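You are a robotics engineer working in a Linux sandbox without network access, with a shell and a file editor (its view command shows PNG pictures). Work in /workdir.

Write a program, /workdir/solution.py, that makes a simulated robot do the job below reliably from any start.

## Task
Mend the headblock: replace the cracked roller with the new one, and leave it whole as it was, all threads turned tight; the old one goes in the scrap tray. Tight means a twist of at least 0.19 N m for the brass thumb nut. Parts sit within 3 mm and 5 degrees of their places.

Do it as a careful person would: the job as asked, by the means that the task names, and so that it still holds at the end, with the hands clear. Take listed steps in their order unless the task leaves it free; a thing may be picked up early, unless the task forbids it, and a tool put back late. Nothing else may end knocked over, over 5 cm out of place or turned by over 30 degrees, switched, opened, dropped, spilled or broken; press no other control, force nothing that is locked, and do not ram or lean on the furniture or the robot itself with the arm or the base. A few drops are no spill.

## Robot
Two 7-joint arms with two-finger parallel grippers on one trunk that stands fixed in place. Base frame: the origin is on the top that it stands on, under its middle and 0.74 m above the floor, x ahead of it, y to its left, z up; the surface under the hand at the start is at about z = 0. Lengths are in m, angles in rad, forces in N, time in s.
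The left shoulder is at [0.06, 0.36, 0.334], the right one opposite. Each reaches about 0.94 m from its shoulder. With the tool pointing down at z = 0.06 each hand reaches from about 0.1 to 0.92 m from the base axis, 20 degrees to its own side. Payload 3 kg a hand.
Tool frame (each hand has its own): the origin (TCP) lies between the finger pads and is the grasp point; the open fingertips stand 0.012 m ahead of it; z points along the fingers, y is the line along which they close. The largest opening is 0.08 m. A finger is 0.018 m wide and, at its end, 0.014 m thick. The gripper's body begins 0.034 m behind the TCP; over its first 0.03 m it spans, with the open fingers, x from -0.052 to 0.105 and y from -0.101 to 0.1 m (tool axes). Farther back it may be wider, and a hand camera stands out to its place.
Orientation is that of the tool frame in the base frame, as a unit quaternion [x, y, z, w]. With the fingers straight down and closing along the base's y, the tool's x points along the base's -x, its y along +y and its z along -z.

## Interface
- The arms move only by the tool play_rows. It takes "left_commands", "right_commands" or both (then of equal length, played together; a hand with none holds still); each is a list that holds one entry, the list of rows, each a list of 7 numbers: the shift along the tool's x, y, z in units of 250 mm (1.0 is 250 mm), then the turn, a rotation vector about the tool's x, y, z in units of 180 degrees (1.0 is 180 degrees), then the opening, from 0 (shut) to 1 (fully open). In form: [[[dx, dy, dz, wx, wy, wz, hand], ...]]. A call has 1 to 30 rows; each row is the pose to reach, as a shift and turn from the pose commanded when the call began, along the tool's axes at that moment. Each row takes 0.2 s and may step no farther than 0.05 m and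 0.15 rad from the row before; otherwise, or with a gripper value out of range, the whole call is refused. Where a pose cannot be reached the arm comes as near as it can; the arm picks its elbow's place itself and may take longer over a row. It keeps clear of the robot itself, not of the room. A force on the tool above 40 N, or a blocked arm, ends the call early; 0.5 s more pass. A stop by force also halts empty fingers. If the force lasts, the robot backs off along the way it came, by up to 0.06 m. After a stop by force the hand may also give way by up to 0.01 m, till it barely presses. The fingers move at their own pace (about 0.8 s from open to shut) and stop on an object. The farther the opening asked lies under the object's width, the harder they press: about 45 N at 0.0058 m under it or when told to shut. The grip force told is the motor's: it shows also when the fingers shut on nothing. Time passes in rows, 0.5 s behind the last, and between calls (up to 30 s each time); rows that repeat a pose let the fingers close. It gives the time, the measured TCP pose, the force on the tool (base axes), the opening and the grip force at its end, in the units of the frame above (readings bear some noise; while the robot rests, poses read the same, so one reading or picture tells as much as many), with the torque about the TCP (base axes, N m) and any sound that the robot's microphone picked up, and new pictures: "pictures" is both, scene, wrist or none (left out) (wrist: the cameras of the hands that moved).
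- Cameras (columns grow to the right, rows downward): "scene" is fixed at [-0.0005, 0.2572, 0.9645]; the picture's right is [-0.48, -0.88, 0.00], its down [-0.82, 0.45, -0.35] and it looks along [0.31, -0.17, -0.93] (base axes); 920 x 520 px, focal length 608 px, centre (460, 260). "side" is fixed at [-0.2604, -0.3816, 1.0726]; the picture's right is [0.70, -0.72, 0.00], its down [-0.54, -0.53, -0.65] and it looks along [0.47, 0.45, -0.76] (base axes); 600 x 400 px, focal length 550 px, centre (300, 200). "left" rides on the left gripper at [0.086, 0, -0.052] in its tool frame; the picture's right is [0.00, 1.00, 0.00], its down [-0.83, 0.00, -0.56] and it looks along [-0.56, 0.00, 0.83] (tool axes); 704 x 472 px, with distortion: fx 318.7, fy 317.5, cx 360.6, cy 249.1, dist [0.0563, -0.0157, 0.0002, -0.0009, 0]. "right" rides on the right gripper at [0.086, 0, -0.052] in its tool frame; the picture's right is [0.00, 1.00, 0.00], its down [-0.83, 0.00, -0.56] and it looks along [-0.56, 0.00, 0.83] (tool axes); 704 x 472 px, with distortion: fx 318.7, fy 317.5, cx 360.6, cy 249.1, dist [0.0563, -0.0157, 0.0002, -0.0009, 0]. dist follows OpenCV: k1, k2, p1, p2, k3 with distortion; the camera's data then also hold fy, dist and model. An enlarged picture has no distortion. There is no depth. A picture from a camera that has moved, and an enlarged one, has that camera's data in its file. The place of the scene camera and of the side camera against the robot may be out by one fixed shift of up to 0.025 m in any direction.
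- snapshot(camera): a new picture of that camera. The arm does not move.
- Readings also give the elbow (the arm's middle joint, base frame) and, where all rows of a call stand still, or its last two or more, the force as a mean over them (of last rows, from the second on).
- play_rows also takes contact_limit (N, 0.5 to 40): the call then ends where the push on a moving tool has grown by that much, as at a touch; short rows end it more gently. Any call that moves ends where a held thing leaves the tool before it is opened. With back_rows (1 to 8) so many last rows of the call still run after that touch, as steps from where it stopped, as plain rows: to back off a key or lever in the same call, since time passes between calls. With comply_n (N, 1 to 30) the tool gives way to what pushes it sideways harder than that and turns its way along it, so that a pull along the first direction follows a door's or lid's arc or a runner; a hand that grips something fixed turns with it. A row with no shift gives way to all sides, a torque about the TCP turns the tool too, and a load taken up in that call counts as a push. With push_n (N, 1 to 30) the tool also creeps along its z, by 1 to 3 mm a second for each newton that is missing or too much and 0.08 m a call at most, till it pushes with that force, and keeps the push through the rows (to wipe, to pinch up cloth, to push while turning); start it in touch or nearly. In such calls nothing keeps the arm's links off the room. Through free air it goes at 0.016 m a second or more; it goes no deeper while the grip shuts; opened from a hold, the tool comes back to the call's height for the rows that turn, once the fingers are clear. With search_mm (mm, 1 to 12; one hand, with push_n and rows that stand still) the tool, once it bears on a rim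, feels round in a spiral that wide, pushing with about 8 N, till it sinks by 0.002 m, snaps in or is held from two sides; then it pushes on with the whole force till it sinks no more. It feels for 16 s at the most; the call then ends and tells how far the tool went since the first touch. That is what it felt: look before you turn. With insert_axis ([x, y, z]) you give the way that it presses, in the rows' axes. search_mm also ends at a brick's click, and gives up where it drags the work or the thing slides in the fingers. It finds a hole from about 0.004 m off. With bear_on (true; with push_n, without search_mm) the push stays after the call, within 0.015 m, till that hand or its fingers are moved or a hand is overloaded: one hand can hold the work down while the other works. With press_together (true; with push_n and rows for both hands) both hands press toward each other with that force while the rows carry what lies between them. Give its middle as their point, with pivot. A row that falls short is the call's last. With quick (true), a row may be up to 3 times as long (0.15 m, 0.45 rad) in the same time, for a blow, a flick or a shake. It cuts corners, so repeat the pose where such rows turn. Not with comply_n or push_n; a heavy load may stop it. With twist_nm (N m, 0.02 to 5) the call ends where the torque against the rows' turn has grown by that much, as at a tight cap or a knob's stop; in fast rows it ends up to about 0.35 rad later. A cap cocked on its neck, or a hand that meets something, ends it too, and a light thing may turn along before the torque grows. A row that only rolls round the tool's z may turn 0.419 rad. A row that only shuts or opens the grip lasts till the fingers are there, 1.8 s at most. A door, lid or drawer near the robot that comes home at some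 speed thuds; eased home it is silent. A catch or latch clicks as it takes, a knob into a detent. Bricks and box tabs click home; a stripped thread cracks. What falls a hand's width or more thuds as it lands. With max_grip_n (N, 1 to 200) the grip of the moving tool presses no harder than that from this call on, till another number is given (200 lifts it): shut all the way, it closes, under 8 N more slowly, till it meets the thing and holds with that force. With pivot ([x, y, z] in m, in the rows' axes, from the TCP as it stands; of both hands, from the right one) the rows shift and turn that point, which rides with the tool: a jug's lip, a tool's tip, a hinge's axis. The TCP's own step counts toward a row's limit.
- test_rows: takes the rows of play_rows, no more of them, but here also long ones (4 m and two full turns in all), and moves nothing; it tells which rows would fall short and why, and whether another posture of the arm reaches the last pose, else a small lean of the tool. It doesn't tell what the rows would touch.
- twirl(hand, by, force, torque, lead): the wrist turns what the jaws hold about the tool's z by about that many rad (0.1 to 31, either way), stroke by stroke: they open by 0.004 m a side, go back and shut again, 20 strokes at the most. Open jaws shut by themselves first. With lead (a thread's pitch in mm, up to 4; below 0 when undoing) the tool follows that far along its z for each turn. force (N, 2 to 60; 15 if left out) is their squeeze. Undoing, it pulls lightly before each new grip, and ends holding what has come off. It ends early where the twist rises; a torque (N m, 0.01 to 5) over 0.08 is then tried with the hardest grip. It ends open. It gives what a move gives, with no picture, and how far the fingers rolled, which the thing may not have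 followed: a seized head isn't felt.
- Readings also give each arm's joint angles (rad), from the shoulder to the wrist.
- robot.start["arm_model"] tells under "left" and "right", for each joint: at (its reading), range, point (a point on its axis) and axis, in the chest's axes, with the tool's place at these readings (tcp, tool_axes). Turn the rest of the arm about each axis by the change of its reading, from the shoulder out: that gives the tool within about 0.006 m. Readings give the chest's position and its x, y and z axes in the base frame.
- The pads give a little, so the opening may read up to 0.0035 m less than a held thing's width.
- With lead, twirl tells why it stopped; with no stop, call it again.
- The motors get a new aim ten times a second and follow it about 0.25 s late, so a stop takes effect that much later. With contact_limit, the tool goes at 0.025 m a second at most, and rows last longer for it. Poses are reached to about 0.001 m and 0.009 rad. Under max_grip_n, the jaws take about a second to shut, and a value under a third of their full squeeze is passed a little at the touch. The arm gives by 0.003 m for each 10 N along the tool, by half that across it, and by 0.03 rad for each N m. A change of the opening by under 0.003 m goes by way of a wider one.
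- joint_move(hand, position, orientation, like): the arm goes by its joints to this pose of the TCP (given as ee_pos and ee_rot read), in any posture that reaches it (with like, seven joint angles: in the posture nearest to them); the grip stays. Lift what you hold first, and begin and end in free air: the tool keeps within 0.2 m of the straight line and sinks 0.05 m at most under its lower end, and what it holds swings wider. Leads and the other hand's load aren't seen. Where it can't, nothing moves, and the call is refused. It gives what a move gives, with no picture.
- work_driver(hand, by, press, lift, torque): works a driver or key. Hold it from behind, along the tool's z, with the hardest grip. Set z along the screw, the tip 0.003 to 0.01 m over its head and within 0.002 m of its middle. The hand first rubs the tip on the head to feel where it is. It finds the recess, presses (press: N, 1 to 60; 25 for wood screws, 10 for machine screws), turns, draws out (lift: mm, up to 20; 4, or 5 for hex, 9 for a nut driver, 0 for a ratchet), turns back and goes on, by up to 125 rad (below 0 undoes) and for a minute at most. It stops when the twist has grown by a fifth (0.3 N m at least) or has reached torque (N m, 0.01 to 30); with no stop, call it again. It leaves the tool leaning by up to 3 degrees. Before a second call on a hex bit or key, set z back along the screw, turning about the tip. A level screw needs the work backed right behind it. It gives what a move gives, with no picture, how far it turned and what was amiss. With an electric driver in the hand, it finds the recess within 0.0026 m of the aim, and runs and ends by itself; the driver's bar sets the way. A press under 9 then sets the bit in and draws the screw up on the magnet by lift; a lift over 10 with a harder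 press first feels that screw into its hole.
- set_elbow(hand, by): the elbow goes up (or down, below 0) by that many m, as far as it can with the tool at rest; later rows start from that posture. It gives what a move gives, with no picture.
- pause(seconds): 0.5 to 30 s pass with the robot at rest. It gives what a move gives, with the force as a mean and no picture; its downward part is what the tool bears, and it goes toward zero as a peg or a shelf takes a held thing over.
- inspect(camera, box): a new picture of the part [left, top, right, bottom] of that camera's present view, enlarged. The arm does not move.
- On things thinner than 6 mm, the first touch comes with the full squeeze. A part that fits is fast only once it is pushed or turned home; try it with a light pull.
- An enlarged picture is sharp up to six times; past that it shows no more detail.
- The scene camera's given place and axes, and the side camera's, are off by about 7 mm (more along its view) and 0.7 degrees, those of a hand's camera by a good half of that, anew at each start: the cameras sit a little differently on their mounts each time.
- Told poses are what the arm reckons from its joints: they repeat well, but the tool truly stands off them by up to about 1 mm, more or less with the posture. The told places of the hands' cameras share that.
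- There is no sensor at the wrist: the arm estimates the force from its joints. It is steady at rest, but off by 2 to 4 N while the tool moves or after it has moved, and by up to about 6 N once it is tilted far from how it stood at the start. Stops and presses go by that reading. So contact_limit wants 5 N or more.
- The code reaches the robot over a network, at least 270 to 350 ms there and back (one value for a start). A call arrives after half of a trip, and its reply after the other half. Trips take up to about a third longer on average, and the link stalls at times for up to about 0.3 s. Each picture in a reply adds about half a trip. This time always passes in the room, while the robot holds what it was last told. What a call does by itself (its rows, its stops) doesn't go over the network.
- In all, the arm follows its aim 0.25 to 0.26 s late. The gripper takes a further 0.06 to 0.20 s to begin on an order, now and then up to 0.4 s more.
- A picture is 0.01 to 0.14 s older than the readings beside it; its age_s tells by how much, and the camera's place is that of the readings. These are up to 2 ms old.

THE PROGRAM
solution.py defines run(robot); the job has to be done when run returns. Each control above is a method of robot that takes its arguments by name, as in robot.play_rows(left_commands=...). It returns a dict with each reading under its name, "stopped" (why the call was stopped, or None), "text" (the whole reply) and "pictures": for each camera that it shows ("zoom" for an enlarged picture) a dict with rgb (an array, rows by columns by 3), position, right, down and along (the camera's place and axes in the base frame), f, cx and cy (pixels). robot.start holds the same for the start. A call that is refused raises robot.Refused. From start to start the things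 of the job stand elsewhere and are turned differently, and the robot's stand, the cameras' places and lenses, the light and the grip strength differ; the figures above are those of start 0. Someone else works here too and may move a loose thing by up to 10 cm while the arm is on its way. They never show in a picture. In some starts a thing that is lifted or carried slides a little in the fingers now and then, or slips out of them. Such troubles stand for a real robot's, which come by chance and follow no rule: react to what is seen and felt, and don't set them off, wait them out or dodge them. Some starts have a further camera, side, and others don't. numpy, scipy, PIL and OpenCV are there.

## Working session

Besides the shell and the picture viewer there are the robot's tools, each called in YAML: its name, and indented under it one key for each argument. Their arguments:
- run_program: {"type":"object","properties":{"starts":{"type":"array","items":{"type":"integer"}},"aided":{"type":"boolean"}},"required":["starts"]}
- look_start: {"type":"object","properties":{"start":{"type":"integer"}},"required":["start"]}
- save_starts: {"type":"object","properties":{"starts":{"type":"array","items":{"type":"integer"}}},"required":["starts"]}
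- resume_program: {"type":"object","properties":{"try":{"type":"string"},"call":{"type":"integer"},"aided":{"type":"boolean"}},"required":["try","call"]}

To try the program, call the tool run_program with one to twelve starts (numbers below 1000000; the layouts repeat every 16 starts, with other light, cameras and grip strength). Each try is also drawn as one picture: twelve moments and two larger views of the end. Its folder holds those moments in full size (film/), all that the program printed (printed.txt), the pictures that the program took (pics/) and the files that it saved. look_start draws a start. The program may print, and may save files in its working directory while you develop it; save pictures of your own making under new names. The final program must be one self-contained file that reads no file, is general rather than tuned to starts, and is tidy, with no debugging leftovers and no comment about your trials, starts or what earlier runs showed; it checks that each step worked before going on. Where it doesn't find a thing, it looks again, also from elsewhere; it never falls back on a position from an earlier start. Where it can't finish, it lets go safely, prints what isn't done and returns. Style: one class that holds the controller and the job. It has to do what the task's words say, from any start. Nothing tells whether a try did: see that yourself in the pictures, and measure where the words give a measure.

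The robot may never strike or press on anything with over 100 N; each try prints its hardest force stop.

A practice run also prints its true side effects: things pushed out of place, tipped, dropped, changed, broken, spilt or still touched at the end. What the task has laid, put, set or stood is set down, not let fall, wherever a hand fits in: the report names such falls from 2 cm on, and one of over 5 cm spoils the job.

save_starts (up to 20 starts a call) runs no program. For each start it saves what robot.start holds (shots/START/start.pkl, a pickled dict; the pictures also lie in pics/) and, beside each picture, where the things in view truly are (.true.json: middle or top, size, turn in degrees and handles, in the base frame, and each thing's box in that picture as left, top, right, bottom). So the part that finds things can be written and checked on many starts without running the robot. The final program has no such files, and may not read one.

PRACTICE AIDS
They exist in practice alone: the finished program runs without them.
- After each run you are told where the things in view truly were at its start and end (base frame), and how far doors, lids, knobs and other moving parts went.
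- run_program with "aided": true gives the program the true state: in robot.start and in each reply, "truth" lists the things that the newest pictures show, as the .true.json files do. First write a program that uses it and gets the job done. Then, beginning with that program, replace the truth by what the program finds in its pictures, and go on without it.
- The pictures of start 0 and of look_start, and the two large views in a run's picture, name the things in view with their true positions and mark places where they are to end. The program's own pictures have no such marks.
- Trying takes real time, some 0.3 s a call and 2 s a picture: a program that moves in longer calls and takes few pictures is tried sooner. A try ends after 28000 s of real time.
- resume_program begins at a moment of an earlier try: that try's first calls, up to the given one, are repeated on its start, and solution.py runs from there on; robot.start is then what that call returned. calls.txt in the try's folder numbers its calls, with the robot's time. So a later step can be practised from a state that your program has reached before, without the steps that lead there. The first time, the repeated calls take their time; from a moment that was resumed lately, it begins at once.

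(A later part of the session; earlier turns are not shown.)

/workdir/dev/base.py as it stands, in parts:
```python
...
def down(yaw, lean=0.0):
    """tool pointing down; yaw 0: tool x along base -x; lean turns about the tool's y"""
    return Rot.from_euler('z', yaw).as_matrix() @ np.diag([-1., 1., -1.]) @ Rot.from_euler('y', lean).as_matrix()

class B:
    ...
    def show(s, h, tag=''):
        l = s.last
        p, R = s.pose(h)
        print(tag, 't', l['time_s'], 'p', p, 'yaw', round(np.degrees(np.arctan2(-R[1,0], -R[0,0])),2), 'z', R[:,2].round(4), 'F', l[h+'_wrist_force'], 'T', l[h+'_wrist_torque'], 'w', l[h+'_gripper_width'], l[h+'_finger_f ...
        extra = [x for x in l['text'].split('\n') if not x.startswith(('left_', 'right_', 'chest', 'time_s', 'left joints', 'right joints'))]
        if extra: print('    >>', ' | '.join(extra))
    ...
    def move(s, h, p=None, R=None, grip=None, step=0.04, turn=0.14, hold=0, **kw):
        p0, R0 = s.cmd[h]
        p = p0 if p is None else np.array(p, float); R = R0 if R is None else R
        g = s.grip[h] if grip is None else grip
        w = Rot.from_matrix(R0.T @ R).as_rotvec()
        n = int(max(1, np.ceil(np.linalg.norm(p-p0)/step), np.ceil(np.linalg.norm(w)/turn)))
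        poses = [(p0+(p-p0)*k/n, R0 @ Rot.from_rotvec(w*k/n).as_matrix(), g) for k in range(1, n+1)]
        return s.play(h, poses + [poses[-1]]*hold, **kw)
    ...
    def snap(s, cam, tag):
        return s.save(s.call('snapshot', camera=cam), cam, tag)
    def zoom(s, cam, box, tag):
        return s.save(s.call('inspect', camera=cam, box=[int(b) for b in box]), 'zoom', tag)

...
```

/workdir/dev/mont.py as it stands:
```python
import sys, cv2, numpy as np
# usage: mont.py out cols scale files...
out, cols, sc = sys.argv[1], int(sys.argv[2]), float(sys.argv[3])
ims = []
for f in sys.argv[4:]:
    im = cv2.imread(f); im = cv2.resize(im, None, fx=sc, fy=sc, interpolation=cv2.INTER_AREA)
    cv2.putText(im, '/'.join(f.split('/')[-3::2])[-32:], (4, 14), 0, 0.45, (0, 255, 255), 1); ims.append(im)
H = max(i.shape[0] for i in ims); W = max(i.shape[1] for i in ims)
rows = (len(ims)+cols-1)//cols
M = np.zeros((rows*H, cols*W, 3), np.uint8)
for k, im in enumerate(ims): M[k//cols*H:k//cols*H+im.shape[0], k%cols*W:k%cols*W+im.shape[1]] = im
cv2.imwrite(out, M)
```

run_program:
  starts: [0,2]
  aided: true

```text
start 0: the program ran to its end; ended at 85 s after 135 calls; force stops 0; side effects: none; picture: runs/005_start0/film.png
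truly, at the start (base frame, m): headblock middle [0.311, 0.155, 0.035], turned -96.0 degrees; new roller middle [0.209, 0.159, 0.01], turned -91.0 degrees; head cover middle [0.311, 0.155, 0.053], turned -96.0 degrees; brass thumb nut middle [0.319, 0.233, 0.065], turned -96.0 degrees; brass thumb nut middle [0.303, 0.078, 0.065], turned -96.0 degrees; cracked roller middle [0.296, 0.121, 0.034], turned -96.0 degrees; scrap tray top [0.183, -0.045, 0.004], turned -176.0 degrees; headblock leaflet middle [0.501, 0.133, 0.133], turned -88.0 degrees; green tile block middle [0.51, 0.46, 0.048], turned 89.0 degrees; green tour shirt middle [0.293, 0.591, 0.032], its own corners (two of the hem, then the upper outer ends) [[0.214, 0.587, 0.001], [0.286, 0.595, 0.001], [0.342, 0.493, 0.001], [0.238, 0.668, 0.001]], the middle of its top edge [0.377, 0.569, 0.005], 20% lying open; step three key middle [0.477, 0.789, 0.123], slid to -0.0 (shut 0.0, open 0.003); step two key middle [0.435, 0.789, 0.123], slid to -0.0 (shut 0.0, open 0.003); step four key middle [0.519, 0.789, 0.123], slid to -0.0 (shut 0.0, open 0.003); step one key middle [0.393, 0.789, 0.123], slid to -0.0 (shut 0.0, open 0.003); step five key middle [0.561, 0.789, 0.123], slid to -0.0 (shut 0.0, open 0.003); step six key middle [0.603, 0.789, 0.123], slid to -0.0 (shut 0.0, open 0.003)
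truly, at the end (base frame, m): headblock middle [0.311, 0.155, 0.035], turned -96.0 degrees; new roller middle [0.209, 0.159, 0.01], turned -91.0 degrees; head cover middle [0.311, 0.155, 0.053], turned -96.0 degrees; brass thumb nut middle [0.319, 0.233, 0.065], turned -96.0 degrees; brass thumb nut middle [0.303, 0.078, 0.065], turned -96.0 degrees; cracked roller middle [0.296, 0.121, 0.034], turned -96.0 degrees; scrap tray top [0.183, -0.045, 0.004], turned -176.0 degrees; scrap tray middle [0.183, -0.045, 0.014], turned -176.0 degrees; headblock leaflet middle [0.501, 0.133, 0.133], turned -88.0 degrees; green spares tray middle [0.22, 0.361, 0.006], turned -78.0 degrees; red tour shirt middle [0.287, -0.369, 0.032], its own corners (two of the hem, then the upper outer ends) [[0.366, -0.365, 0.001], [0.294, -0.373, 0.001], [0.238, -0.271, 0.001], [0.342, -0.446, 0.001]], the middle of its top edge [0.203, -0.347, 0.005], 20% lying open; yellow pedal plug middle [0.543, -0.507, -0.005], turned -125.0 degrees; red pedal plug middle [0.543, -0.49, -0.005], turned 92.0 degrees; green pedal plug middle [0.543, -0.523, -0.005], turned -105.0 degrees; blue pedal plug middle [0.543, -0.54, -0.005], turned 102.0 degrees
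truly, parts that move: step three key slides from 0 (shut) to 3 (open) mm: -0 at the start, -0 to -0 on the way, -0 at the end; step two key slides from 0 (shut) to 3 (open) mm: -0 at the start, -0 to -0 on the way, -0 at the end; step four key slides from 0 (shut) to 3 (open) mm: -0 at the start, -0 to -0 on the way, -0 at the end; step one key slides from 0 (shut) to 3 (open) mm: -0 at the start, -0 to -0 on the way, -0 at the end; step five key slides from 0 (shut) to 3 (open) mm: -0 at the start, -0 to -0 on the way, -0 at the end; step six key slides from 0 (shut) to 3 (open) mm: -0 at the start, -0 to -0 on the way, -0 at the end
and 0.279 rad; another posture of the arm reaches the last pose)
left (0.124, 0.157, 0.016) -60 row 1, 2 (row 1: joint 4 at its end ; short by 0.056 m and 0.017 rad; another posture of the arm reaches the last pose)
left (0.124, 0.157, 0.016) -130 row 1, 2 (row 1: joint 2, 4 at its end ; short by 0.053 m and 0.367 rad; another posture of the arm reaches the last pose)
left (0.124, 0.157, 0.016) 100 row 1, 2 (row 1: joint 2, 4 at its end ; short by 0.054 m and 0.803 rad; another posture of the arm reaches the last pose)
left (0.145, 0.182, 0.016) 0 row 1, 2 (row 1: joint 4 at its end ; short by 0.066 m and 0.349 rad; no clear posture reaches the last pose from here; it does with the tool turned by [0.0, 0.262, 0.0] rad about the base axes)
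left (0.145, 0.182, 0.016) -60 row 1, 2 (row 1: joint 4 at its end ; short by 0.066 m and 0.017 rad; no clear posture reaches the last pose from here; it does with the tool turned by [0.227, 0.122, 0.0] rad about the base axes)
left (0.145, 0.182, 0.016) -130 row 1, 2 (row 1: joint 4 at its end ; short by 0.065 m and 0.436 rad; no clear posture reaches the last pose from here; it does with the tool turned by [0.175, 0.192, 0.0] rad about the base axes)
left (0.145, 0.182, 0.016) 100 row 1, 2 (row 1: joint 2, 4 at its end ; short by 0.063 m and 0.925 rad; another posture of the arm reaches the last pose)
left (0.228, 0.34, 0.02) 0 row 1, 2 (row 1: joint 4 at its end ; short by 0.156 m and 0.541 rad; no clear posture reaches the last pose from here; it does with the tool turned by [0.0, 0.524, 0.0] rad about the base axes)
left (0.228, 0.34, 0.02) -60 row 1, 2 (row 1: joint 4 at its end ; short by 0.156 m and 0.017 rad; no clear posture reaches the last pose from here; it does with the tool turned by [0.07, 0.244, 0.0] rad about the base axes)
left (0.228, 0.34, 0.02) -130 row 1, 2 (row 1: joint 4 at its end ; short by 0.158 m and 0.681 rad; no clear posture reaches the last pose from here; it does with the tool turned by [-0.192, 0.175, 0.0] rad about the base axes)
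left (0.228, 0.34, 0.02) 100 row 1, 2 (row 1: joint 2, 4 at its end ; short by 0.154 m and 1.449 rad; no clear posture reaches the last pose from here; it does with the tool turned by [-0.087, 0.524, 0.0] rad about the base axes)
left (0.332, 0.354, 0.016) 0 every row is in reach
left (0.332, 0.354, 0.016) -60 every row is in reach
left (0.332, 0.354, 0.016) -130 every row is in reach
left (0.332, 0.354, 0.016) 100 every row is in reach
wall 1798049736.3882499

start 2: the program ran to its end; ended at 91 s after 135 calls; force stops 0; side effects: none; picture: runs/005_start2/film.png
truly, at the start (base frame, m): headblock middle [0.366, 0.168, 0.035], turned -88.0 degrees; new roller middle [0.256, 0.208, 0.01], turned -175.0 degrees; head cover middle [0.366, 0.168, 0.053], turned -88.0 degrees; brass thumb nut middle [0.363, 0.246, 0.065], turned -88.0 degrees; brass thumb nut middle [0.369, 0.09, 0.065], turned -88.0 degrees; cracked roller middle [0.356, 0.131, 0.034], turned -88.0 degrees; scrap tray top [0.288, -0.103, 0.004], turned 72.0 degrees; green tile block middle [0.56, 0.46, 0.048], turned 89.0 degrees; headblock leaflet middle [0.538, 0.107, 0.133], turned -90.0 degrees; green tour shirt middle [0.343, 0.591, 0.032], its own corners (two of the hem, then the upper outer ends) [[0.264, 0.587, 0.001], [0.336, 0.595, 0.001], [0.392, 0.493, 0.001], [0.288, 0.668, 0.001]], the middle of its top edge [0.427, 0.569, 0.005], 20% lying open; green spares tray middle [0.296, 0.38, 0.006], turned -82.0 degrees; step two key middle [0.485, 0.789, 0.123], slid to -0.0 (shut 0.0, open 0.003); step eight key middle [0.737, 0.789, 0.123], slid to -0.0 (shut 0.0, open 0.003)
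truly, at the end (base frame, m): headblock middle [0.366, 0.168, 0.035], turned -88.0 degrees; new roller middle [0.256, 0.208, 0.01], turned -175.0 degrees; head cover middle [0.366, 0.168, 0.053], turned -88.0 degrees; brass thumb nut middle [0.363, 0.246, 0.065], turned -88.0 degrees; brass thumb nut middle [0.369, 0.09, 0.065], turned -88.0 degrees; cracked roller middle [0.356, 0.131, 0.034], turned -88.0 degrees; scrap tray top [0.288, -0.103, 0.004], turned 72.0 degrees; scrap tray middle [0.288, -0.103, 0.014], turned 72.0 degrees; headblock leaflet middle [0.538, 0.107, 0.133], turned -90.0 degrees; green spares tray middle [0.296, 0.38, 0.006], turned -82.0 degrees; red tour shirt middle [0.337, -0.369, 0.032], its own corners (two of the hem, then the upper outer ends) [[0.416, -0.365, 0.001], [0.344, -0.373, 0.001], [0.288, -0.271, 0.001], [0.392, -0.446, 0.001]], the middle of its top edge [0.253, -0.347, 0.005], 20% lying open; yellow pedal lead middle [0.305, -0.507, -0.009]; red pedal lead middle [0.305, -0.491, -0.009]; green pedal lead middle [0.305, -0.523, -0.009]; blue pedal lead middle [0.305, -0.54, -0.009]
truly, parts that move: step two key slides from 0 (shut) to 3 (open) mm: -0 at the start, -0 to -0 on the way, -0 at the end; step eight key slides from 0 (shut) to 3 (open) mm: -0 at the start, -0 to -0 on the way, -0 at the end
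 0.157, 0.016) 0 row 1, 2 (row 1: joint 2, 4 at its end ; short by 0.053 m and 0.279 rad; another posture of the arm reaches the last pose)
left (0.124, 0.157, 0.016) -60 row 1, 2 (row 1: joint 4 at its end ; short by 0.054 m and 0.017 rad; another posture of the arm reaches the last pose)
left (0.124, 0.157, 0.016) -130 row 1, 2 (row 1: joint 2, 4 at its end ; short by 0.054 m and 0.367 rad; another posture of the arm reaches the last pose)
left (0.124, 0.157, 0.016) 100 row 1, 2 (row 1: joint 2, 4 at its end ; short by 0.053 m and 0.768 rad; another posture of the arm reaches the last pose)
left (0.145, 0.182, 0.016) 0 row 1, 2 (row 1: joint 4 at its end ; short by 0.066 m and 0.349 rad; no clear posture reaches the last pose from here; it does with the tool turned by [0.0, 0.262, 0.0] rad about the base axes)
left (0.145, 0.182, 0.016) -60 row 1, 2 (row 1: joint 4 at its end ; short by 0.066 m and 0.017 rad; no clear posture reaches the last pose from here; it does with the tool turned by [0.227, 0.14, 0.0] rad about the base axes)
left (0.145, 0.182, 0.016) -130 row 1, 2 (row 1: joint 4 at its end ; short by 0.065 m and 0.436 rad; another posture of the arm reaches the last pose)
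left (0.145, 0.182, 0.016) 100 row 1, 2 (row 1: joint 2, 4 at its end ; short by 0.063 m and 0.925 rad; another posture of the arm reaches the last pose)
left (0.228, 0.34, 0.02) 0 row 1, 2 (row 1: joint 2, 4 at its end ; short by 0.154 m and 0.524 rad; no clear posture reaches the last pose from here; it does with the tool turned by [0.0, 0.524, 0.0] rad about the base axes)
left (0.228, 0.34, 0.02) -60 row 1, 2 (row 1: joint 4 at its end ; short by 0.156 m and 0.017 rad; no clear posture reaches the last pose from here; it does with the tool turned by [0.07, 0.244, 0.0] rad about the base axes)
left (0.228, 0.34, 0.02) -130 row 1, 2 (row 1: joint 4 at its end ; short by 0.158 m and 0.681 rad; no clear posture reaches the last pose from here; it does with the tool turned by [-0.192, 0.175, 0.0] rad about the base axes)
left (0.228, 0.34, 0.02) 100 row 1, 2 (row 1: joint 2, 4 at its end ; short by 0.154 m and 1.449 rad; no clear posture reaches the last pose from here; it does with the tool turned by [-0.087, 0.524, 0.0] rad about the base axes)
left (0.332, 0.354, 0.016) 0 every row is in reach
left (0.332, 0.354, 0.016) -60 every row is in reach
left (0.332, 0.354, 0.016) -130 every row is in reach
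left (0.332, 0.354, 0.016) 100 every row is in reach
wall 1798049741.5621102
```

```bash
cd /workdir/runs; grep wall 005*/printed.txt; grep -v '^left (' 005_start0/printed.txt | grep -v 'every row' | sed 's/another posture of the arm reaches the last pose/OTHER OK/; s/no clear posture reaches the last pose from here/NO/' | cut -c1-220; grep '^left (' 005_start0/printed.txt | head -24 | sed 's/another posture of the arm reaches the last pose/OTHER OK/; s/no clear posture reaches the last pose from here/NO/' | cut -c1-140
```

```text
005_start0/printed.txt:wall 1798049598.4503484
005_start0/printed.txt:wall 1798049736.3882499
005_start2/printed.txt:wall 1798049596.696922
005_start2/printed.txt:wall 1798049741.5621102
wall 1798049598.4503484
 t 1.7 p [0.3994 0.4998 0.4195] yaw -34.44 z [-0.0013  0.0025 -1.    ] F [-0.1, -0.6, -0.9] T [0.1, 0.05, 0.06] w 0.08 0.0 q [-0.223, -0.616, -0.133, 2.428, -0.08, 1.326, -0.916] stop None
 t 4.2 p [ 0.3192 -0.0502  0.3301] yaw 57.39 z [ 4.5e-03  2.0e-04 -1.0e+00] F [-1.8, -0.6, -1.3] T [0.34, 0.04, -0.04] w 0.08 0.1 q [0.709, -0.442, 0.155, 2.525, 0.073, 1.052, -0.188] stop None
 t 6.2 p [2.700e-01 2.000e-04 1.601e-01] yaw 57.23 z [ 0.001  -0.0018 -1.    ] F [-1.8, 0.6, 0.4] T [0.06, -0.13, 0.16] w 0.08 0.0 q [0.742, -0.07, 0.307, 2.67, 0.037, 0.539, 0.019] stop None
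right (0.138, 0.18, 0.0725) 0 row 2 (row 2: the arm would meet the robot's body; short by 0.037 m and 0.0 rad; NO; it does with the tool turned by [0.0, 0.262, 0.0] rad about the base axes)
right (0.138, 0.18, 0.0725) 190 row 2 (row 2: the arm would meet the robot's body; short by 0.045 m and 0.0 rad; NO; it does with the tool turned by [0.262, 0.052, 0.0] rad about the base axes)
right (0.157, 0.23, 0.0725) 0 row 1, 2 (row 1: the arm would meet the other arm; short by 0.018 m and 0.07 rad; NO; it does with the tool turned by [0.0, 0.524, 0.0] rad about the base axes)
right (0.157, 0.23, 0.0725) 60 row 1, 2 (row 1: the arm would meet the other arm; short by 0.017 m and 0.0 rad; NO)
right (0.157, 0.23, 0.0725) 130 row 1, 2 (row 1: the arm would meet the other arm; short by 0.018 m and 0.087 rad; NO; it does with the tool turned by [-0.175, 0.209, 0.0] rad about the base axes)
right (0.157, 0.23, 0.0725) 190 row 1, 2 (row 1: the arm would meet the other arm; short by 0.017 m and 0.157 rad; NO; it does with the tool turned by [0.297, 0.436, 0.0] rad about the base axes)
right (0.145, 0.182, 0.016) 190 row 2 (row 2: the arm would meet the robot's body; short by 0.099 m and 0.0 rad; NO; it does with the tool turned by [0.262, 0.052, 0.0] rad about the base axes)
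right (0.228, 0.34, 0.02) 0 row 1, 2 (row 1: the arm would meet the other arm; short by 0.047 m and 0.14 rad; NO)
right (0.228, 0.34, 0.02) 60 row 1, 2 (row 1: the arm would meet the other arm; short by 0.049 m and 0.0 rad; NO; it does with the tool turned by [0.262, 0.454, 0.0] rad about the base axes)
right (0.228, 0.34, 0.02) 130 row 1 (row 1: the arm would meet the other arm; short by 0.038 m and 0.14 rad; OTHER OK)
right (0.228, 0.34, 0.02) 190 row 1 (row 1: the arm would meet the other arm; short by 0.029 m and 0.192 rad; OTHER OK)
right (0.296, -0.313, 0.02) 0 row 1, 2 (row 1: joint 2, 4 at its end ; short by 0.067 m and 0.209 rad; OTHER OK)
right (0.296, -0.313, 0.02) 60 row 1, 2 (row 1: joint 2, 4 at its end ; short by 0.067 m and 0.0 rad; OTHER OK)
right (0.296, -0.313, 0.02) 130 row 1, 2 (row 1: joint 2, 4 at its end ; short by 0.069 m and 0.279 rad; OTHER OK)
right (0.296, -0.313, 0.02) 190 row 1, 2 (row 1: joint 2, 4 at its end ; short by 0.066 m and 0.489 rad; OTHER OK)
right (0.236, -0.183, 0.02) 0 row 1, 2 (row 1: joint 4 at its end ; short by 0.013 m and 0.07 rad; OTHER OK)
right (0.236, -0.183, 0.02) 60 row 1, 2 (row 1: joint 2, 4 at its end ; short by 0.01 m and 0.0 rad; OTHER OK)
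right (0.236, -0.183, 0.02) 130 row 1, 2 (row 1: joint 4 at its end ; short by 0.012 m and 0.07 rad; OTHER OK)
right (0.236, -0.183, 0.02) 190 row 1, 2 (row 1: joint 2, 4 at its end ; short by 0.01 m and 0.105 rad; OTHER OK)
[[0.1, -0.1, -0.4], [0.1, 0.1, 0.0], [0.1, 0.1, -0.1]] [-0.0024  0.0014  0.0011]
[[0.4, 0.2, -0.2], [0.4, 0.2, -0.2], [0.4, 0.2, -0.2]] [-0.0016 -0.0012 -0.0041]
[[-0.2, -0.3, 0.2], [-0.1, -0.1, 0.3], [0.5, 0.7, 0.0]] [0.0034 0.0029 0.0003]
[[-0.3, 0.2, -0.2], [-0.3, 0.2, -0.2], [-0.3, 0.2, -0.2]] [ 0.0013 -0.0038 -0.0012]
[[0.2, 0.8, -0.3], [0.5, 0.5, 0.0], [-0.3, -0.5, -0.1]] [-0.0027 -0.0036  0.0019]
[[0.5, 0.1, -0.2], [0.5, 0.1, -0.2], [-0.1, 0.3, 0.6]] [ 0.0049 -0.004  -0.0039]
[[0.3, 0.3, 0.4], [0.1, 0.4, 0.5], [0.2, 0.1, -0.9]] [ 0.     0.    -0.002]
[[-0.3, -0.1, -0.2], [-0.3, -0.1, -0.1], [1.1, 0.3, 0.1]] [-0.0009  0.0018  0.0026]
 t 64.6 p [ 0.399  -0.5013  0.4201] yaw 34.44 z [ 0.0026  0.005  -1.    ] F [-1.6, 0.2, -1.4] T [-0.04, 0.19, 0.22] w 0.08 0.0 q [0.316, -0.737, -0.55, 2.409, -0.358, 1.4, -0.649] stop None
 t 67.6 p [0.2988 0.0998 0.3992] yaw -57.39 z [ 2.0e-04  4.5e-03 -1.0e+00] F [0.1, 0.0, 0.2] T [-0.16, 0.33, -0.01] w 0.08 0.0 q [0.204, -0.754, 0.497, 2.492, 0.339, 1.354, -0.499] stop None
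 t 69.9 p [0.2695 0.05   0.1601] yaw -57.33 z [ 2.0e-04  4.5e-03 -1.0e+00] F [0.1, 0.5, 0.9] T [-0.24, 0.09, 0.08] w 0.08 0.1 q [0.141, -0.274, 0.916, 2.787, 0.405, 0.565, -0.309] stop None
wall 1798049736.3882499
left (0.138, 0.18, 0.0725) 0 row 1, 2 (row 1: joint 4 at its end ; short by 0.068 m and 0.349 rad; NO; it does with the tool turned by [0.0,
left (0.138, 0.18, 0.0725) -60 row 1, 2 (row 1: joint 4 at its end ; short by 0.067 m and 0.017 rad; NO; it does with the tool turned by [0.
left (0.138, 0.18, 0.0725) -130 row 1, 2 (row 1: joint 4 at its end ; short by 0.067 m and 0.454 rad; OTHER OK)
left (0.138, 0.18, 0.0725) 100 row 1, 2 (row 1: joint 2, 4 at its end ; short by 0.065 m and 0.942 rad; OTHER OK)
left (0.157, 0.23, 0.0725) 0 row 1, 2 (row 1: joint 4 at its end ; short by 0.098 m and 0.471 rad; NO; it does with the tool turned by [0.0,
left (0.157, 0.23, 0.0725) -60 row 1, 2 (row 1: joint 4 at its end ; short by 0.101 m and 0.017 rad; NO; it does with the tool turned by [0.
left (0.157, 0.23, 0.0725) -130 row 1, 2 (row 1: joint 2, 4 at its end ; short by 0.096 m and 0.559 rad; NO)
left (0.157, 0.23, 0.0725) 100 row 1, 2 (row 1: joint 2, 4 at its end ; short by 0.096 m and 1.204 rad; OTHER OK)
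left (0.141, 0.085, 0.0725) 0 every row is in reach
left (0.141, 0.085, 0.0725) -60 every row is in reach
left (0.141, 0.085, 0.0725) -130 every row is in reach
left (0.141, 0.085, 0.0725) 100 row 1, 2 (row 1: joint 2, 7 at its end ; short by 0.003 m and 0.035 rad; OTHER OK)
left (0.172, 0.074, 0.0725) 0 every row is in reach
left (0.172, 0.074, 0.0725) -60 every row is in reach
left (0.172, 0.074, 0.0725) -130 every row is in reach
left (0.172, 0.074, 0.0725) 100 every row is in reach
left (0.194, 0.192, 0.0725) 0 row 1, 2 (row 1: joint 2, 4 at its end ; short by 0.044 m and 0.262 rad; OTHER OK)
left (0.194, 0.192, 0.0725) -60 row 1, 2 (row 1: joint 4 at its end ; short by 0.047 m and 0.017 rad; OTHER OK)
left (0.194, 0.192, 0.0725) -130 row 1, 2 (row 1: joint 4 at its end ; short by 0.045 m and 0.349 rad; OTHER OK)
left (0.194, 0.192, 0.0725) 100 row 1, 2 (row 1: joint 2, 4 at its end ; short by 0.044 m and 0.716 rad; OTHER OK)
left (0.363, 0.246, 0.0725) 0 every row is in reach
left (0.363, 0.246, 0.0725) -60 every row is in reach
left (0.363, 0.246, 0.0725) -130 every row is in reach
left (0.363, 0.246, 0.0725) 100 every row is in reach
```

```bash
cd /workdir
cat > dev/kin.py <<'EOF'
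class Arm:
    """Kinematics of one arm, for many postures at once."""
    def __init__(self, model, chest, axes):
        A = np.array(axes).T
        self.at = np.array(model['at']); self.lo, self.hi = np.array(model['range']).T
        self.points = np.array(model['point']) @ A.T + chest
        self.axes = np.array(model['axis']) @ A.T
        self.axes /= np.linalg.norm(self.axes, axis=1)[:, None]
        self.tcp = A @ model['tcp'] + chest
        self.tool = A @ np.array(model['tool_axes']).T
        self.shoulder = self.points[0]

    def chain(self, q):
        q = np.atleast_2d(q); n = len(q)
        R = np.tile(np.eye(3), (n, 1, 1)); t = np.zeros((n, 3)); pts, axs = [], []
        for i in range(7):
            pts.append(R @ self.points[i] + t); axs.append(R @ self.axes[i])
            R = R @ Rot.from_rotvec(np.outer(q[:, i] - self.at[i], self.axes[i])).as_matrix()
            t = pts[-1] - R @ self.points[i]
        return np.stack(pts, 1), np.stack(axs, 1), R @ self.tcp + t, R @ self.tool

    def solve(self, q, p, R, steps=30):
        q = np.atleast_2d(q).copy()
        for _ in range(steps + 1):
            pts, axs, tcp, tool = self.chain(q)
            err = np.hstack([p - tcp, 0.3 * Rot.from_matrix(R @ tool.transpose(0, 2, 1)).as_rotvec()])
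            miss = np.linalg.norm(err, axis=1)
            if miss.max() < 2e-4: break
            J = np.concatenate([np.cross(axs, tcp[:, None] - pts), 0.3 * axs], 2)
            dq = (J @ np.linalg.solve(J.transpose(0, 2, 1) @ J + 1e-4 * np.eye(6), err[..., None]))[..., 0]
            q = np.clip(q + dq * np.minimum(1, 0.4 / (np.abs(dq).max(1, keepdims=True) + 1e-9)), self.lo, self.hi)
        return q, miss < 1.5e-3

    def balls(self, q):
        pts, axs, tcp, tool = self.chain(q)
        S, U, E, W, F = pts[:, 0], pts[:, 2], pts[:, 3], pts[:, 5], pts[:, 6]
        x, y, z = tool[..., 0], tool[..., 1], tool[..., 2]
        up = np.array([0, 0, 1.])
        out = [(S - k * up, r) for k, r in ((0.28, 0.085), (0.2, 0.07), (0.13, 0.065), (0.06, 0.065))]
        out += [(S + k * axs[:, 1], 0.062) for k in (-0.07, 0, 0.07)]
        out += [(S + k * (U - S), 0.062) for k in (0.25, 0.45, 0.65, 0.85)]
        out += [(E + k * axs[:, 3], 0.06) for k in (-0.055, 0, 0.055)]
        a5 = axs[:, 4] * np.sign(np.sum(axs[:, 4] * (W - E), 1))[:, None]
        out += [(W - k * a5, 0.058) for k in (0.33, 0.27, 0.21)]
        out += [(W - k * a5 - 0.075 * axs[:, 5], 0.04) for k in (0.14, 0.07, 0.0)]
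        out += [(W, 0.055)]
        out += [(tcp - k * z, 0.048) for k in (0.245, 0.19, 0.135)]
        out += [(tcp - 0.066 * z + k * y, 0.033) for k in (-0.07, -0.035, 0, 0.035, 0.07)]
        out += [(tcp - 0.062 * z + 0.085 * x, 0.032)]
        return np.stack([c for c, _ in out], 1), np.array([r for _, r in out])
EOF
cat > dev/k1.py <<'EOF'
exec(open('dev/base.py').read()); exec(open('dev/kin.py').read())
import time
np.set_printoptions(precision=2, suppress=True, linewidth=200)
d = pickle.load(open('shots/0/start.pkl','rb'))
arms = {h: Arm(d['arm_model'][h], np.array(d['chest position']), d['chest axes']) for h in ('left','right')}
a = arms['right']
print(a.chain([0.962, 0.661, 0.209, 1.824, -0.211, 0.675, 1.3])[2]*1000)
q,ok = a.solve([0.962, 0.661, 0.209, 1.824, -0.211, 0.675, 1.3], np.array([0.3186,0.2328,0.0777]), down(0))
for y in np.linspace(0,2.39,7)[1:]: q,ok = a.solve(q, np.array([0.3186,0.2328,0.0777]), down(y))
print(q, '[0.567, 0.789, 0.651, 1.794, -0.653, 0.785, -0.84]')
for qq in ([0,0,0,1.6,0,1.4,0],[0.5,0,0,1.6,0,1.4,0],[0.5,0,-1,1.6,0,1.4,0]):
  for h in arms:
    c = arms[h].chain(qq); print(h, qq, c[2], c[3][0][:,2], c[3][0][:,0], c[1][0][5])
rng = np.random.default_rng(0)
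def fam(h, p, yaw):
    a = arms[h]; t=time.time()
    q0 = a.lo + (a.hi-a.lo)*rng.uniform(.1,.9,(300,7))
    q, ok = a.solve(q0, np.array(p), down(np.radians(yaw)), 60); q = q[ok]
    c, r = a.balls(q)
    pole = (np.hypot(c[...,0], c[...,1]) - r - 0.025).min(1)
    marg = np.minimum(q-a.lo, a.hi-q).min(1)
    E = a.chain(q)[0][:,3]
    print(h, p, yaw, len(q), round(time.time()-t,2))
    keep = (marg>0.05)
    o = np.argsort(q[:,6]); last=None
    for i in o:
        if keep[i] and (last is None or abs(q[i,6]-last)>0.25) and q[i,1]>-0.3 and abs(q[i,2])<2.2 and abs(q[i,4])<2.2: print('   ', q[i], 'pole %.3f marg %.2f'%(pole[i], marg[i]), 'elbow', E[i], 'low %.2f'%(c[i,11:21,2]-r[11:21]).min()); last=q[i,6]
fam('right',(0.138,0.18,0.0725),100)
fam('right',(0.066,0.143,0.016),100)
fam('right',(0.296,-0.313,0.02),60)
fam('right',(0.296,-0.313,0.1),60)
EOF
python3 dev/k1.py
```

```text
[[319.07 233.15  78.62]]
[[ 0.57  0.79  0.64  1.79 -0.65  0.78 -0.84]] [0.567, 0.789, 0.651, 1.794, -0.653, 0.785, -0.84]
left [0, 0, 0, 1.6, 0, 1.4, 0] [[0.64 0.36 0.53]] [ 0.14  0.   -0.99] [-0.99 -0.   -0.14] [-0.  1.  0.]
right [0, 0, 0, 1.6, 0, 1.4, 0] [[ 0.65 -0.36  0.53]] [ 0.14  0.   -0.99] [-0.99 -0.   -0.14] [-0.  1. -0.]
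left [0.5, 0, 0, 1.6, 0, 1.4, 0] [[0.57 0.08 0.53]] [ 0.12 -0.07 -0.99] [-0.87  0.47 -0.14] [0.48 0.88 0.  ]
right [0.5, 0, 0, 1.6, 0, 1.4, 0] [[ 0.57 -0.08  0.53]] [ 0.12  0.07 -0.99] [-0.87 -0.47 -0.14] [-0.48  0.88 -0.  ]
left [0.5, 0, -1, 1.6, 0, 1.4, 0] [[0.57 0.64 0.53]] [ 0.12  0.07 -0.99] [-0.87 -0.47 -0.14] [-0.48  0.88  0.  ]
right [0.5, 0, -1, 1.6, 0, 1.4, 0] [[ 0.57 -0.64  0.53]] [ 0.12 -0.07 -0.99] [-0.87  0.47 -0.14] [ 0.48  0.88 -0.  ]
right (0.138, 0.18, 0.0725) 100 211 0.11
    [ 2.72  1.46 -1.4   2.11  1.56  1.37 -1.13] pole -0.053 marg 0.15 elbow [-0.19 -0.16  0.35] low 0.22
    [ 2.29  0.66 -0.82  2.17  0.83  0.66 -0.87] pole -0.069 marg 0.57 elbow [-0.05 -0.14  0.55] low 0.22
    [ 1.91  0.5  -0.45  2.21  0.43  0.52 -0.62] pole -0.035 marg 0.83 elbow [ 0.02 -0.14  0.58] low 0.22
    [ 1.5   0.44 -0.06  2.23  0.06  0.47 -0.36] pole 0.020 marg 0.81 elbow [ 0.08 -0.15  0.58] low 0.22
    [ 1.08  0.47  0.32  2.22 -0.31  0.49 -0.1 ] pole 0.068 marg 0.82 elbow [ 0.14 -0.16  0.58] low 0.22
    [ 0.67  0.6   0.72  2.18 -0.71  0.61  0.17] pole 0.114 marg 0.85 elbow [ 0.21 -0.18  0.56] low 0.22
    [ 0.29  0.99  1.15  2.13 -1.21  0.95  0.42] pole 0.123 marg 0.74 elbow [ 0.31 -0.21  0.48] low 0.22
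right (0.066, 0.143, 0.016) 100 198 0.11
    [ 2.81  1.21 -1.16  2.21  1.5   1.03 -1.05] pole -0.056 marg 0.05 elbow [-0.21 -0.19  0.42] low 0.17
    [ 2.21  0.63 -0.55  2.28  0.82  0.43 -0.76] pole -0.051 marg 0.65 elbow [-0.05 -0.14  0.55] low 0.17
    [ 1.9   0.54 -0.27  2.32  0.45  0.32 -0.51] pole -0.068 marg 0.72 elbow [ 0.01 -0.13  0.56] low 0.17
    [ 1.63  0.52 -0.05  2.34  0.09  0.29 -0.26] pole -0.029 marg 0.70 elbow [ 0.05 -0.13  0.57] low 0.17
    [ 1.37  0.52  0.15  2.33 -0.25  0.3  -0.  ] pole 0.009 marg 0.70 elbow [ 0.09 -0.13  0.57] low 0.17
    [ 1.08  0.57  0.39  2.3  -0.62  0.36  0.26] pole 0.041 marg 0.73 elbow [ 0.14 -0.14  0.56] low 0.17
    [ 0.7   0.74  0.75  2.25 -1.05  0.56  0.53] pole 0.043 marg 0.78 elbow [ 0.22 -0.15  0.53] low 0.17
right (0.296, -0.313, 0.02) 60 170 0.11
    [ 0.39  0.32  0.13  2.81  2.01 -0.05 -2.54] pole 0.210 marg 0.23 elbow [ 0.22 -0.28  0.61] low 0.17
    [ 1.16  0.34 -0.54  2.89  1.8   0.18 -2.21] pole 0.137 marg 0.15 elbow [ 0.17 -0.22  0.61] low 0.17
    [ 2.    0.88 -1.13  2.95  1.86  0.81 -1.95] pole -0.015 marg 0.09 elbow [ 0.02 -0.09  0.51] low 0.17
    [-1.83  1.26  1.13  2.98 -1.96  1.2   0.11] pole 0.255 marg 0.05 elbow [ 0.05 -0.68  0.4 ] low 0.17
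    [-1.26  0.52  0.94  2.92 -1.8   0.42  0.38] pole 0.255 marg 0.12 elbow [ 0.18 -0.53  0.58] low 0.17
    [ 0.01  0.32 -0.14  2.81 -2.02 -0.05  0.85] pole 0.209 marg 0.23 elbow [ 0.24 -0.37  0.61] low 0.17
right (0.296, -0.313, 0.1) 60 16 0.11
```

```bash
cd /workdir
grep -n snapshot runs/004_start0/calls.txt | tail -3; grep -A6 '434.3' runs/004_start0/calls.txt
cat > dev/e5.py <<'EOF'
def run(robot):
    b = B(robot); h = 'right'; b.grip[h] = 0.0
    def tr():
        print('   truth', [(t['name'][-8:], t['centre'], t['yaw'], t['tilt']) for t in b.last['truth'] if t['name'] in ('brass thumb nut','headblock','cracked roller','head cover', 'new roller')])
    c = np.array([0.311,0.155,0]); yaw = np.radians(-6); R = down(yaw)
    b.go(h, [0.319,0.233,0.11], down(1.0)); b.go(h, [0.19,0.06,0.11]); b.go(h, [0.19,0.06,0.03]); 
    b.move(h, [0.19,0.06,0.008], step=0.002, contact_limit=6); b.show(h, 'down')
    b.move(h, grip=0.7); b.go(h, [0.19,0.06,0.12]); b.snap(h, 'nut_table')
    b.go(h, c+[0.02,0,0.13], R, grip=1); b.snap(h, 'nonuts'); b.zoom(h, [80,190,240,300], 'stud')
    b.go(h, c+[0.0,0,0.11], down(yaw+np.pi/2)); b.snap(h, 'cov0')
    b.go(h, c+[0.0,0,0.058]); b.snap(h, 'cov1')
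    b.move(h, grip=0.0, max_grip_n=25); b.show(h, 'shut'); b.snap(h, 'cov2'); tr()
    b.move(h, c+[0,0,0.08], step=0.003); b.show(h, 'lift'); b.snap(h, 'cov3'); b.zoom(h, [280,40,440,150], 'cov3z'); tr()
    b.go(h, c+[0,0,0.11]); b.go(h, [0.27,-0.16,0.11], down(1.57)); b.snap('scene', 'sc'); b.go(h, [0.33,-0.16,0.11], down(1.57)); b.go(h, [0.33,-0.16,0.035]); 
    b.move(h, [0.33,-0.16,0.005], step=0.002, contact_limit=6); b.show(h, 'down')
    b.move(h, grip=1); b.go(h, [0.33,-0.16,0.12]); b.snap(h, 'cov_table'); tr()
    b.go(h, c+[0.02,0,0.12], R); b.snap(h, 'in0'); b.zoom(h, [180,100,400,260], 'in0z')
    b.go(h, c+[0.0,-0.036,0.10], down(yaw+np.pi/2)); b.snap(h, 'in1')
    ro = np.array([0.296,0.121,0]); 
    b.go(h, ro+[0,0,0.09], down(yaw+np.pi/2)); b.snap(h, 'in2'); b.zoom(h, [260,180,460,380], 'in2z')
EOF
cat dev/base.py dev/e5.py > solution.py
```

```text
141:141 215.6 s snapshot
284:284 434.7 s snapshot
283 434.3 s play_rows
284 434.7 s snapshot
285 439.4 s play_rows
286 440.5 s play_rows
287 441.5 s play_rows
288 441.8 s inspect
289 444.2 s play_rows
```

resume_program:
  try: "004_start0"
  call: 284
  aided: true

```text
start 0: the program ran to its end; ended at 490 s after 36 calls; force stops 0; side effects: none; picture: runs/006_start0/film.png
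truly, at the start (base frame, m): headblock middle [0.311, 0.155, 0.035], turned -96.0 degrees; new roller middle [0.209, 0.159, 0.01], turned -91.0 degrees; head cover middle [0.311, 0.155, 0.053], turned -96.0 degrees; brass thumb nut middle [0.319, 0.233, 0.065], turned -96.0 degrees; brass thumb nut middle [0.303, 0.078, 0.065], turned -96.0 degrees; cracked roller middle [0.296, 0.121, 0.034], turned -96.0 degrees; scrap tray top [0.183, -0.045, 0.004], turned -176.0 degrees; headblock leaflet middle [0.501, 0.133, 0.133], turned -88.0 degrees; green tile block middle [0.51, 0.46, 0.048], turned 89.0 degrees; green tour shirt middle [0.293, 0.591, 0.032], its own corners (two of the hem, then the upper outer ends) [[0.214, 0.587, 0.001], [0.286, 0.595, 0.001], [0.342, 0.493, 0.001], [0.238, 0.668, 0.001]], the middle of its top edge [0.377, 0.569, 0.005], 20% lying open; step three key middle [0.477, 0.789, 0.123], slid to -0.0 (shut 0.0, open 0.003); step two key middle [0.435, 0.789, 0.123], slid to -0.0 (shut 0.0, open 0.003); step four key middle [0.519, 0.789, 0.123], slid to -0.0 (shut 0.0, open 0.003); step one key middle [0.393, 0.789, 0.123], slid to -0.0 (shut 0.0, open 0.003); step five key middle [0.561, 0.789, 0.123], slid to -0.0 (shut 0.0, open 0.003); step six key middle [0.603, 0.789, 0.123], slid to -0.0 (shut 0.0, open 0.003)
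truly, at the end (base frame, m): headblock middle [0.311, 0.155, 0.035], turned -96.0 degrees; new roller middle [0.209, 0.159, 0.01], turned -91.0 degrees; head cover middle [0.331, -0.16, 0.006], turned -90.0 degrees; brass thumb nut middle [0.19, 0.06, 0.007], turned -56.0 degrees; brass thumb nut middle [0.311, -0.041, 0.007], turned 23.0 degrees; cracked roller middle [0.296, 0.121, 0.034], turned -96.0 degrees; scrap tray top [0.183, -0.045, 0.004], turned -176.0 degrees; headblock leaflet middle [0.501, 0.133, 0.133], turned -88.0 degrees; scrap tray middle [0.183, -0.045, 0.014], turned -176.0 degrees; green spares tray middle [0.22, 0.361, 0.006], turned -78.0 degrees; green tile block middle [0.51, 0.46, 0.048], turned 89.0 degrees; green tour shirt middle [0.293, 0.591, 0.032], its own corners (two of the hem, then the upper outer ends) [[0.214, 0.587, 0.001], [0.286, 0.595, 0.001], [0.342, 0.493, 0.001], [0.238, 0.668, 0.001]], the middle of its top edge [0.377, 0.569, 0.005], 20% lying open; step three key middle [0.477, 0.789, 0.123], slid to -0.0 (shut 0.0, open 0.003); step two key middle [0.435, 0.789, 0.123], slid to -0.0 (shut 0.0, open 0.003); step four key middle [0.519, 0.789, 0.123], slid to -0.0 (shut 0.0, open 0.003); step one key middle [0.393, 0.789, 0.123], slid to -0.0 (shut 0.0, open 0.003)
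truly, parts that move: step three key slides from 0 (shut) to 3 (open) mm: -0 at the start, -0 to -0 on the way, -0 at the end; step two key slides from 0 (shut) to 3 (open) mm: -0 at the start, -0 to -0 on the way, -0 at the end; step four key slides from 0 (shut) to 3 (open) mm: -0 at the start, -0 to -0 on the way, -0 at the end; step one key slides from 0 (shut) to 3 (open) mm: -0 at the start, -0 to -0 on the way, -0 at the end; step five key slides from 0 (shut) to 3 (open) mm: -0 at the start, -0 to -0 on the way, -0 at the end; step six key slides from 0 (shut) to 3 (open) mm: -0 at the start, -0 to -0 on the way, -0 at the end
down t 445.7 p [0.1895 0.0603 0.0144] yaw 57.23 z [-0.001   0.0018 -1.    ] F [-1.6, -0.3, -0.7] T [0.17, -0.07, 0.34] w 0.0246 22.3 q [0.874, 0.464, 0.281, 2.512, -0.604, 0.218, 0.719] stop stopped in row 10 (right hand): the force on the tool changed by as much as was asked; the commanded pose now lies on the row's line, as far along as the tool got
    >> stopped in row 10 (right hand): the force on the tool changed by as much as was asked; the commanded pose now lies on the row's line, as far along as the tool got
shut t 460.5 p [0.3107 0.1548 0.0584] yaw 83.84 z [-0.0025  0.0058 -1.    ] F [-1.1, 0.6, -0.6] T [0.13, -0.1, 0.11] w 0.0499 21.5 q [0.583, 0.611, 0.508, 2.098, -0.543, 0.559, 0.019] stop None
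   truth [('eadblock', [0.311, 0.155, 0.035], -96.0, 0), ('w roller', [0.209, 0.159, 0.01], -91.0, 0), ('ad cover', [0.311, 0.155, 0.053], -96.0, 0), ('humb nut', [0.19, 0.06, 0.007], -56.0, 0), ('humb nut', [0.311, -0.041, 0.007], 23.0, 0), ('d roller', [0.296, 0.121, 0.034], -96.0, 0)]
lift t 463.4 p [0.3113 0.1548 0.08  ] yaw 83.84 z [-0.0025  0.0058 -1.    ] F [-1.1, 0.1, -3.9] T [-0.04, -0.07, 0.0] w 0.0499 22.1 q [0.557, 0.564, 0.541, 2.11, -0.506, 0.593, -0.007] stop None
   truth [('eadblock', [0.311, 0.155, 0.035], -96.0, 0), ('w roller', [0.209, 0.159, 0.01], -91.0, 0), ('ad cover', [0.312, 0.155, 0.074], -96.0, 0), ('humb nut', [0.19, 0.06, 0.007], -56.0, 0), ('humb nut', [0.311, -0.041, 0.007], 23.0, 0), ('d roller', [0.296, 0.121, 0.034], -96.0, 0)]
down t 475.4 p [ 0.3305 -0.1599  0.0162] yaw 89.84 z [ 0.      0.0028 -1.    ] F [-0.7, 0.9, -0.1] T [-0.2, -0.06, 0.26] w 0.0499 22.0 q [0.127, 0.361, 0.255, 2.747, -1.117, 0.096, -0.086] stop stopped in row 11 (right hand): the force on the tool changed by as much as was asked; the commanded pose now lies on the row's line, as far along as the tool got
    >> stopped in row 11 (right hand): the force on the tool changed by as much as was asked; the commanded pose now lies on the row's line, as far along as the tool got
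   truth [('eadblock', [0.311, 0.155, 0.035], -96.0, 0), ('w roller', [0.209, 0.159, 0.01], -91.0, 0), ('ad cover', [0.331, -0.16, 0.006], -90.0, 0), ('humb nut', [0.19, 0.06, 0.007], -56.0, 0), ('humb nut', [0.311, -0.041, 0.007], 23.0, 0), ('d roller', [0.296, 0.121, 0.034], -96.0, 0)]
```

```bash
cd /workdir/runs/006_start0; python3 - <<'EOF'
import pickle,cv2
for t in 'nut_table nonuts stud cov0 cov2 cov3 cov3z cov_table in0 in0z in1 in2z'.split():
    cv2.imwrite(f'/workdir/tmp/{t}.png', pickle.load(open(t+'.pkl','rb'))['rgb'][:,:,::-1])
EOF
cd /workdir/tmp; python3 ../dev/mont.py a.png 3 0.8 nut_table.png nonuts.png stud.png cov2.png cov3.png cov3z.png;  python3 ../dev/mont.py b.png 2 1 in0.png in0z.png cov_table.png in2z.png
```

```text
(no output)
```

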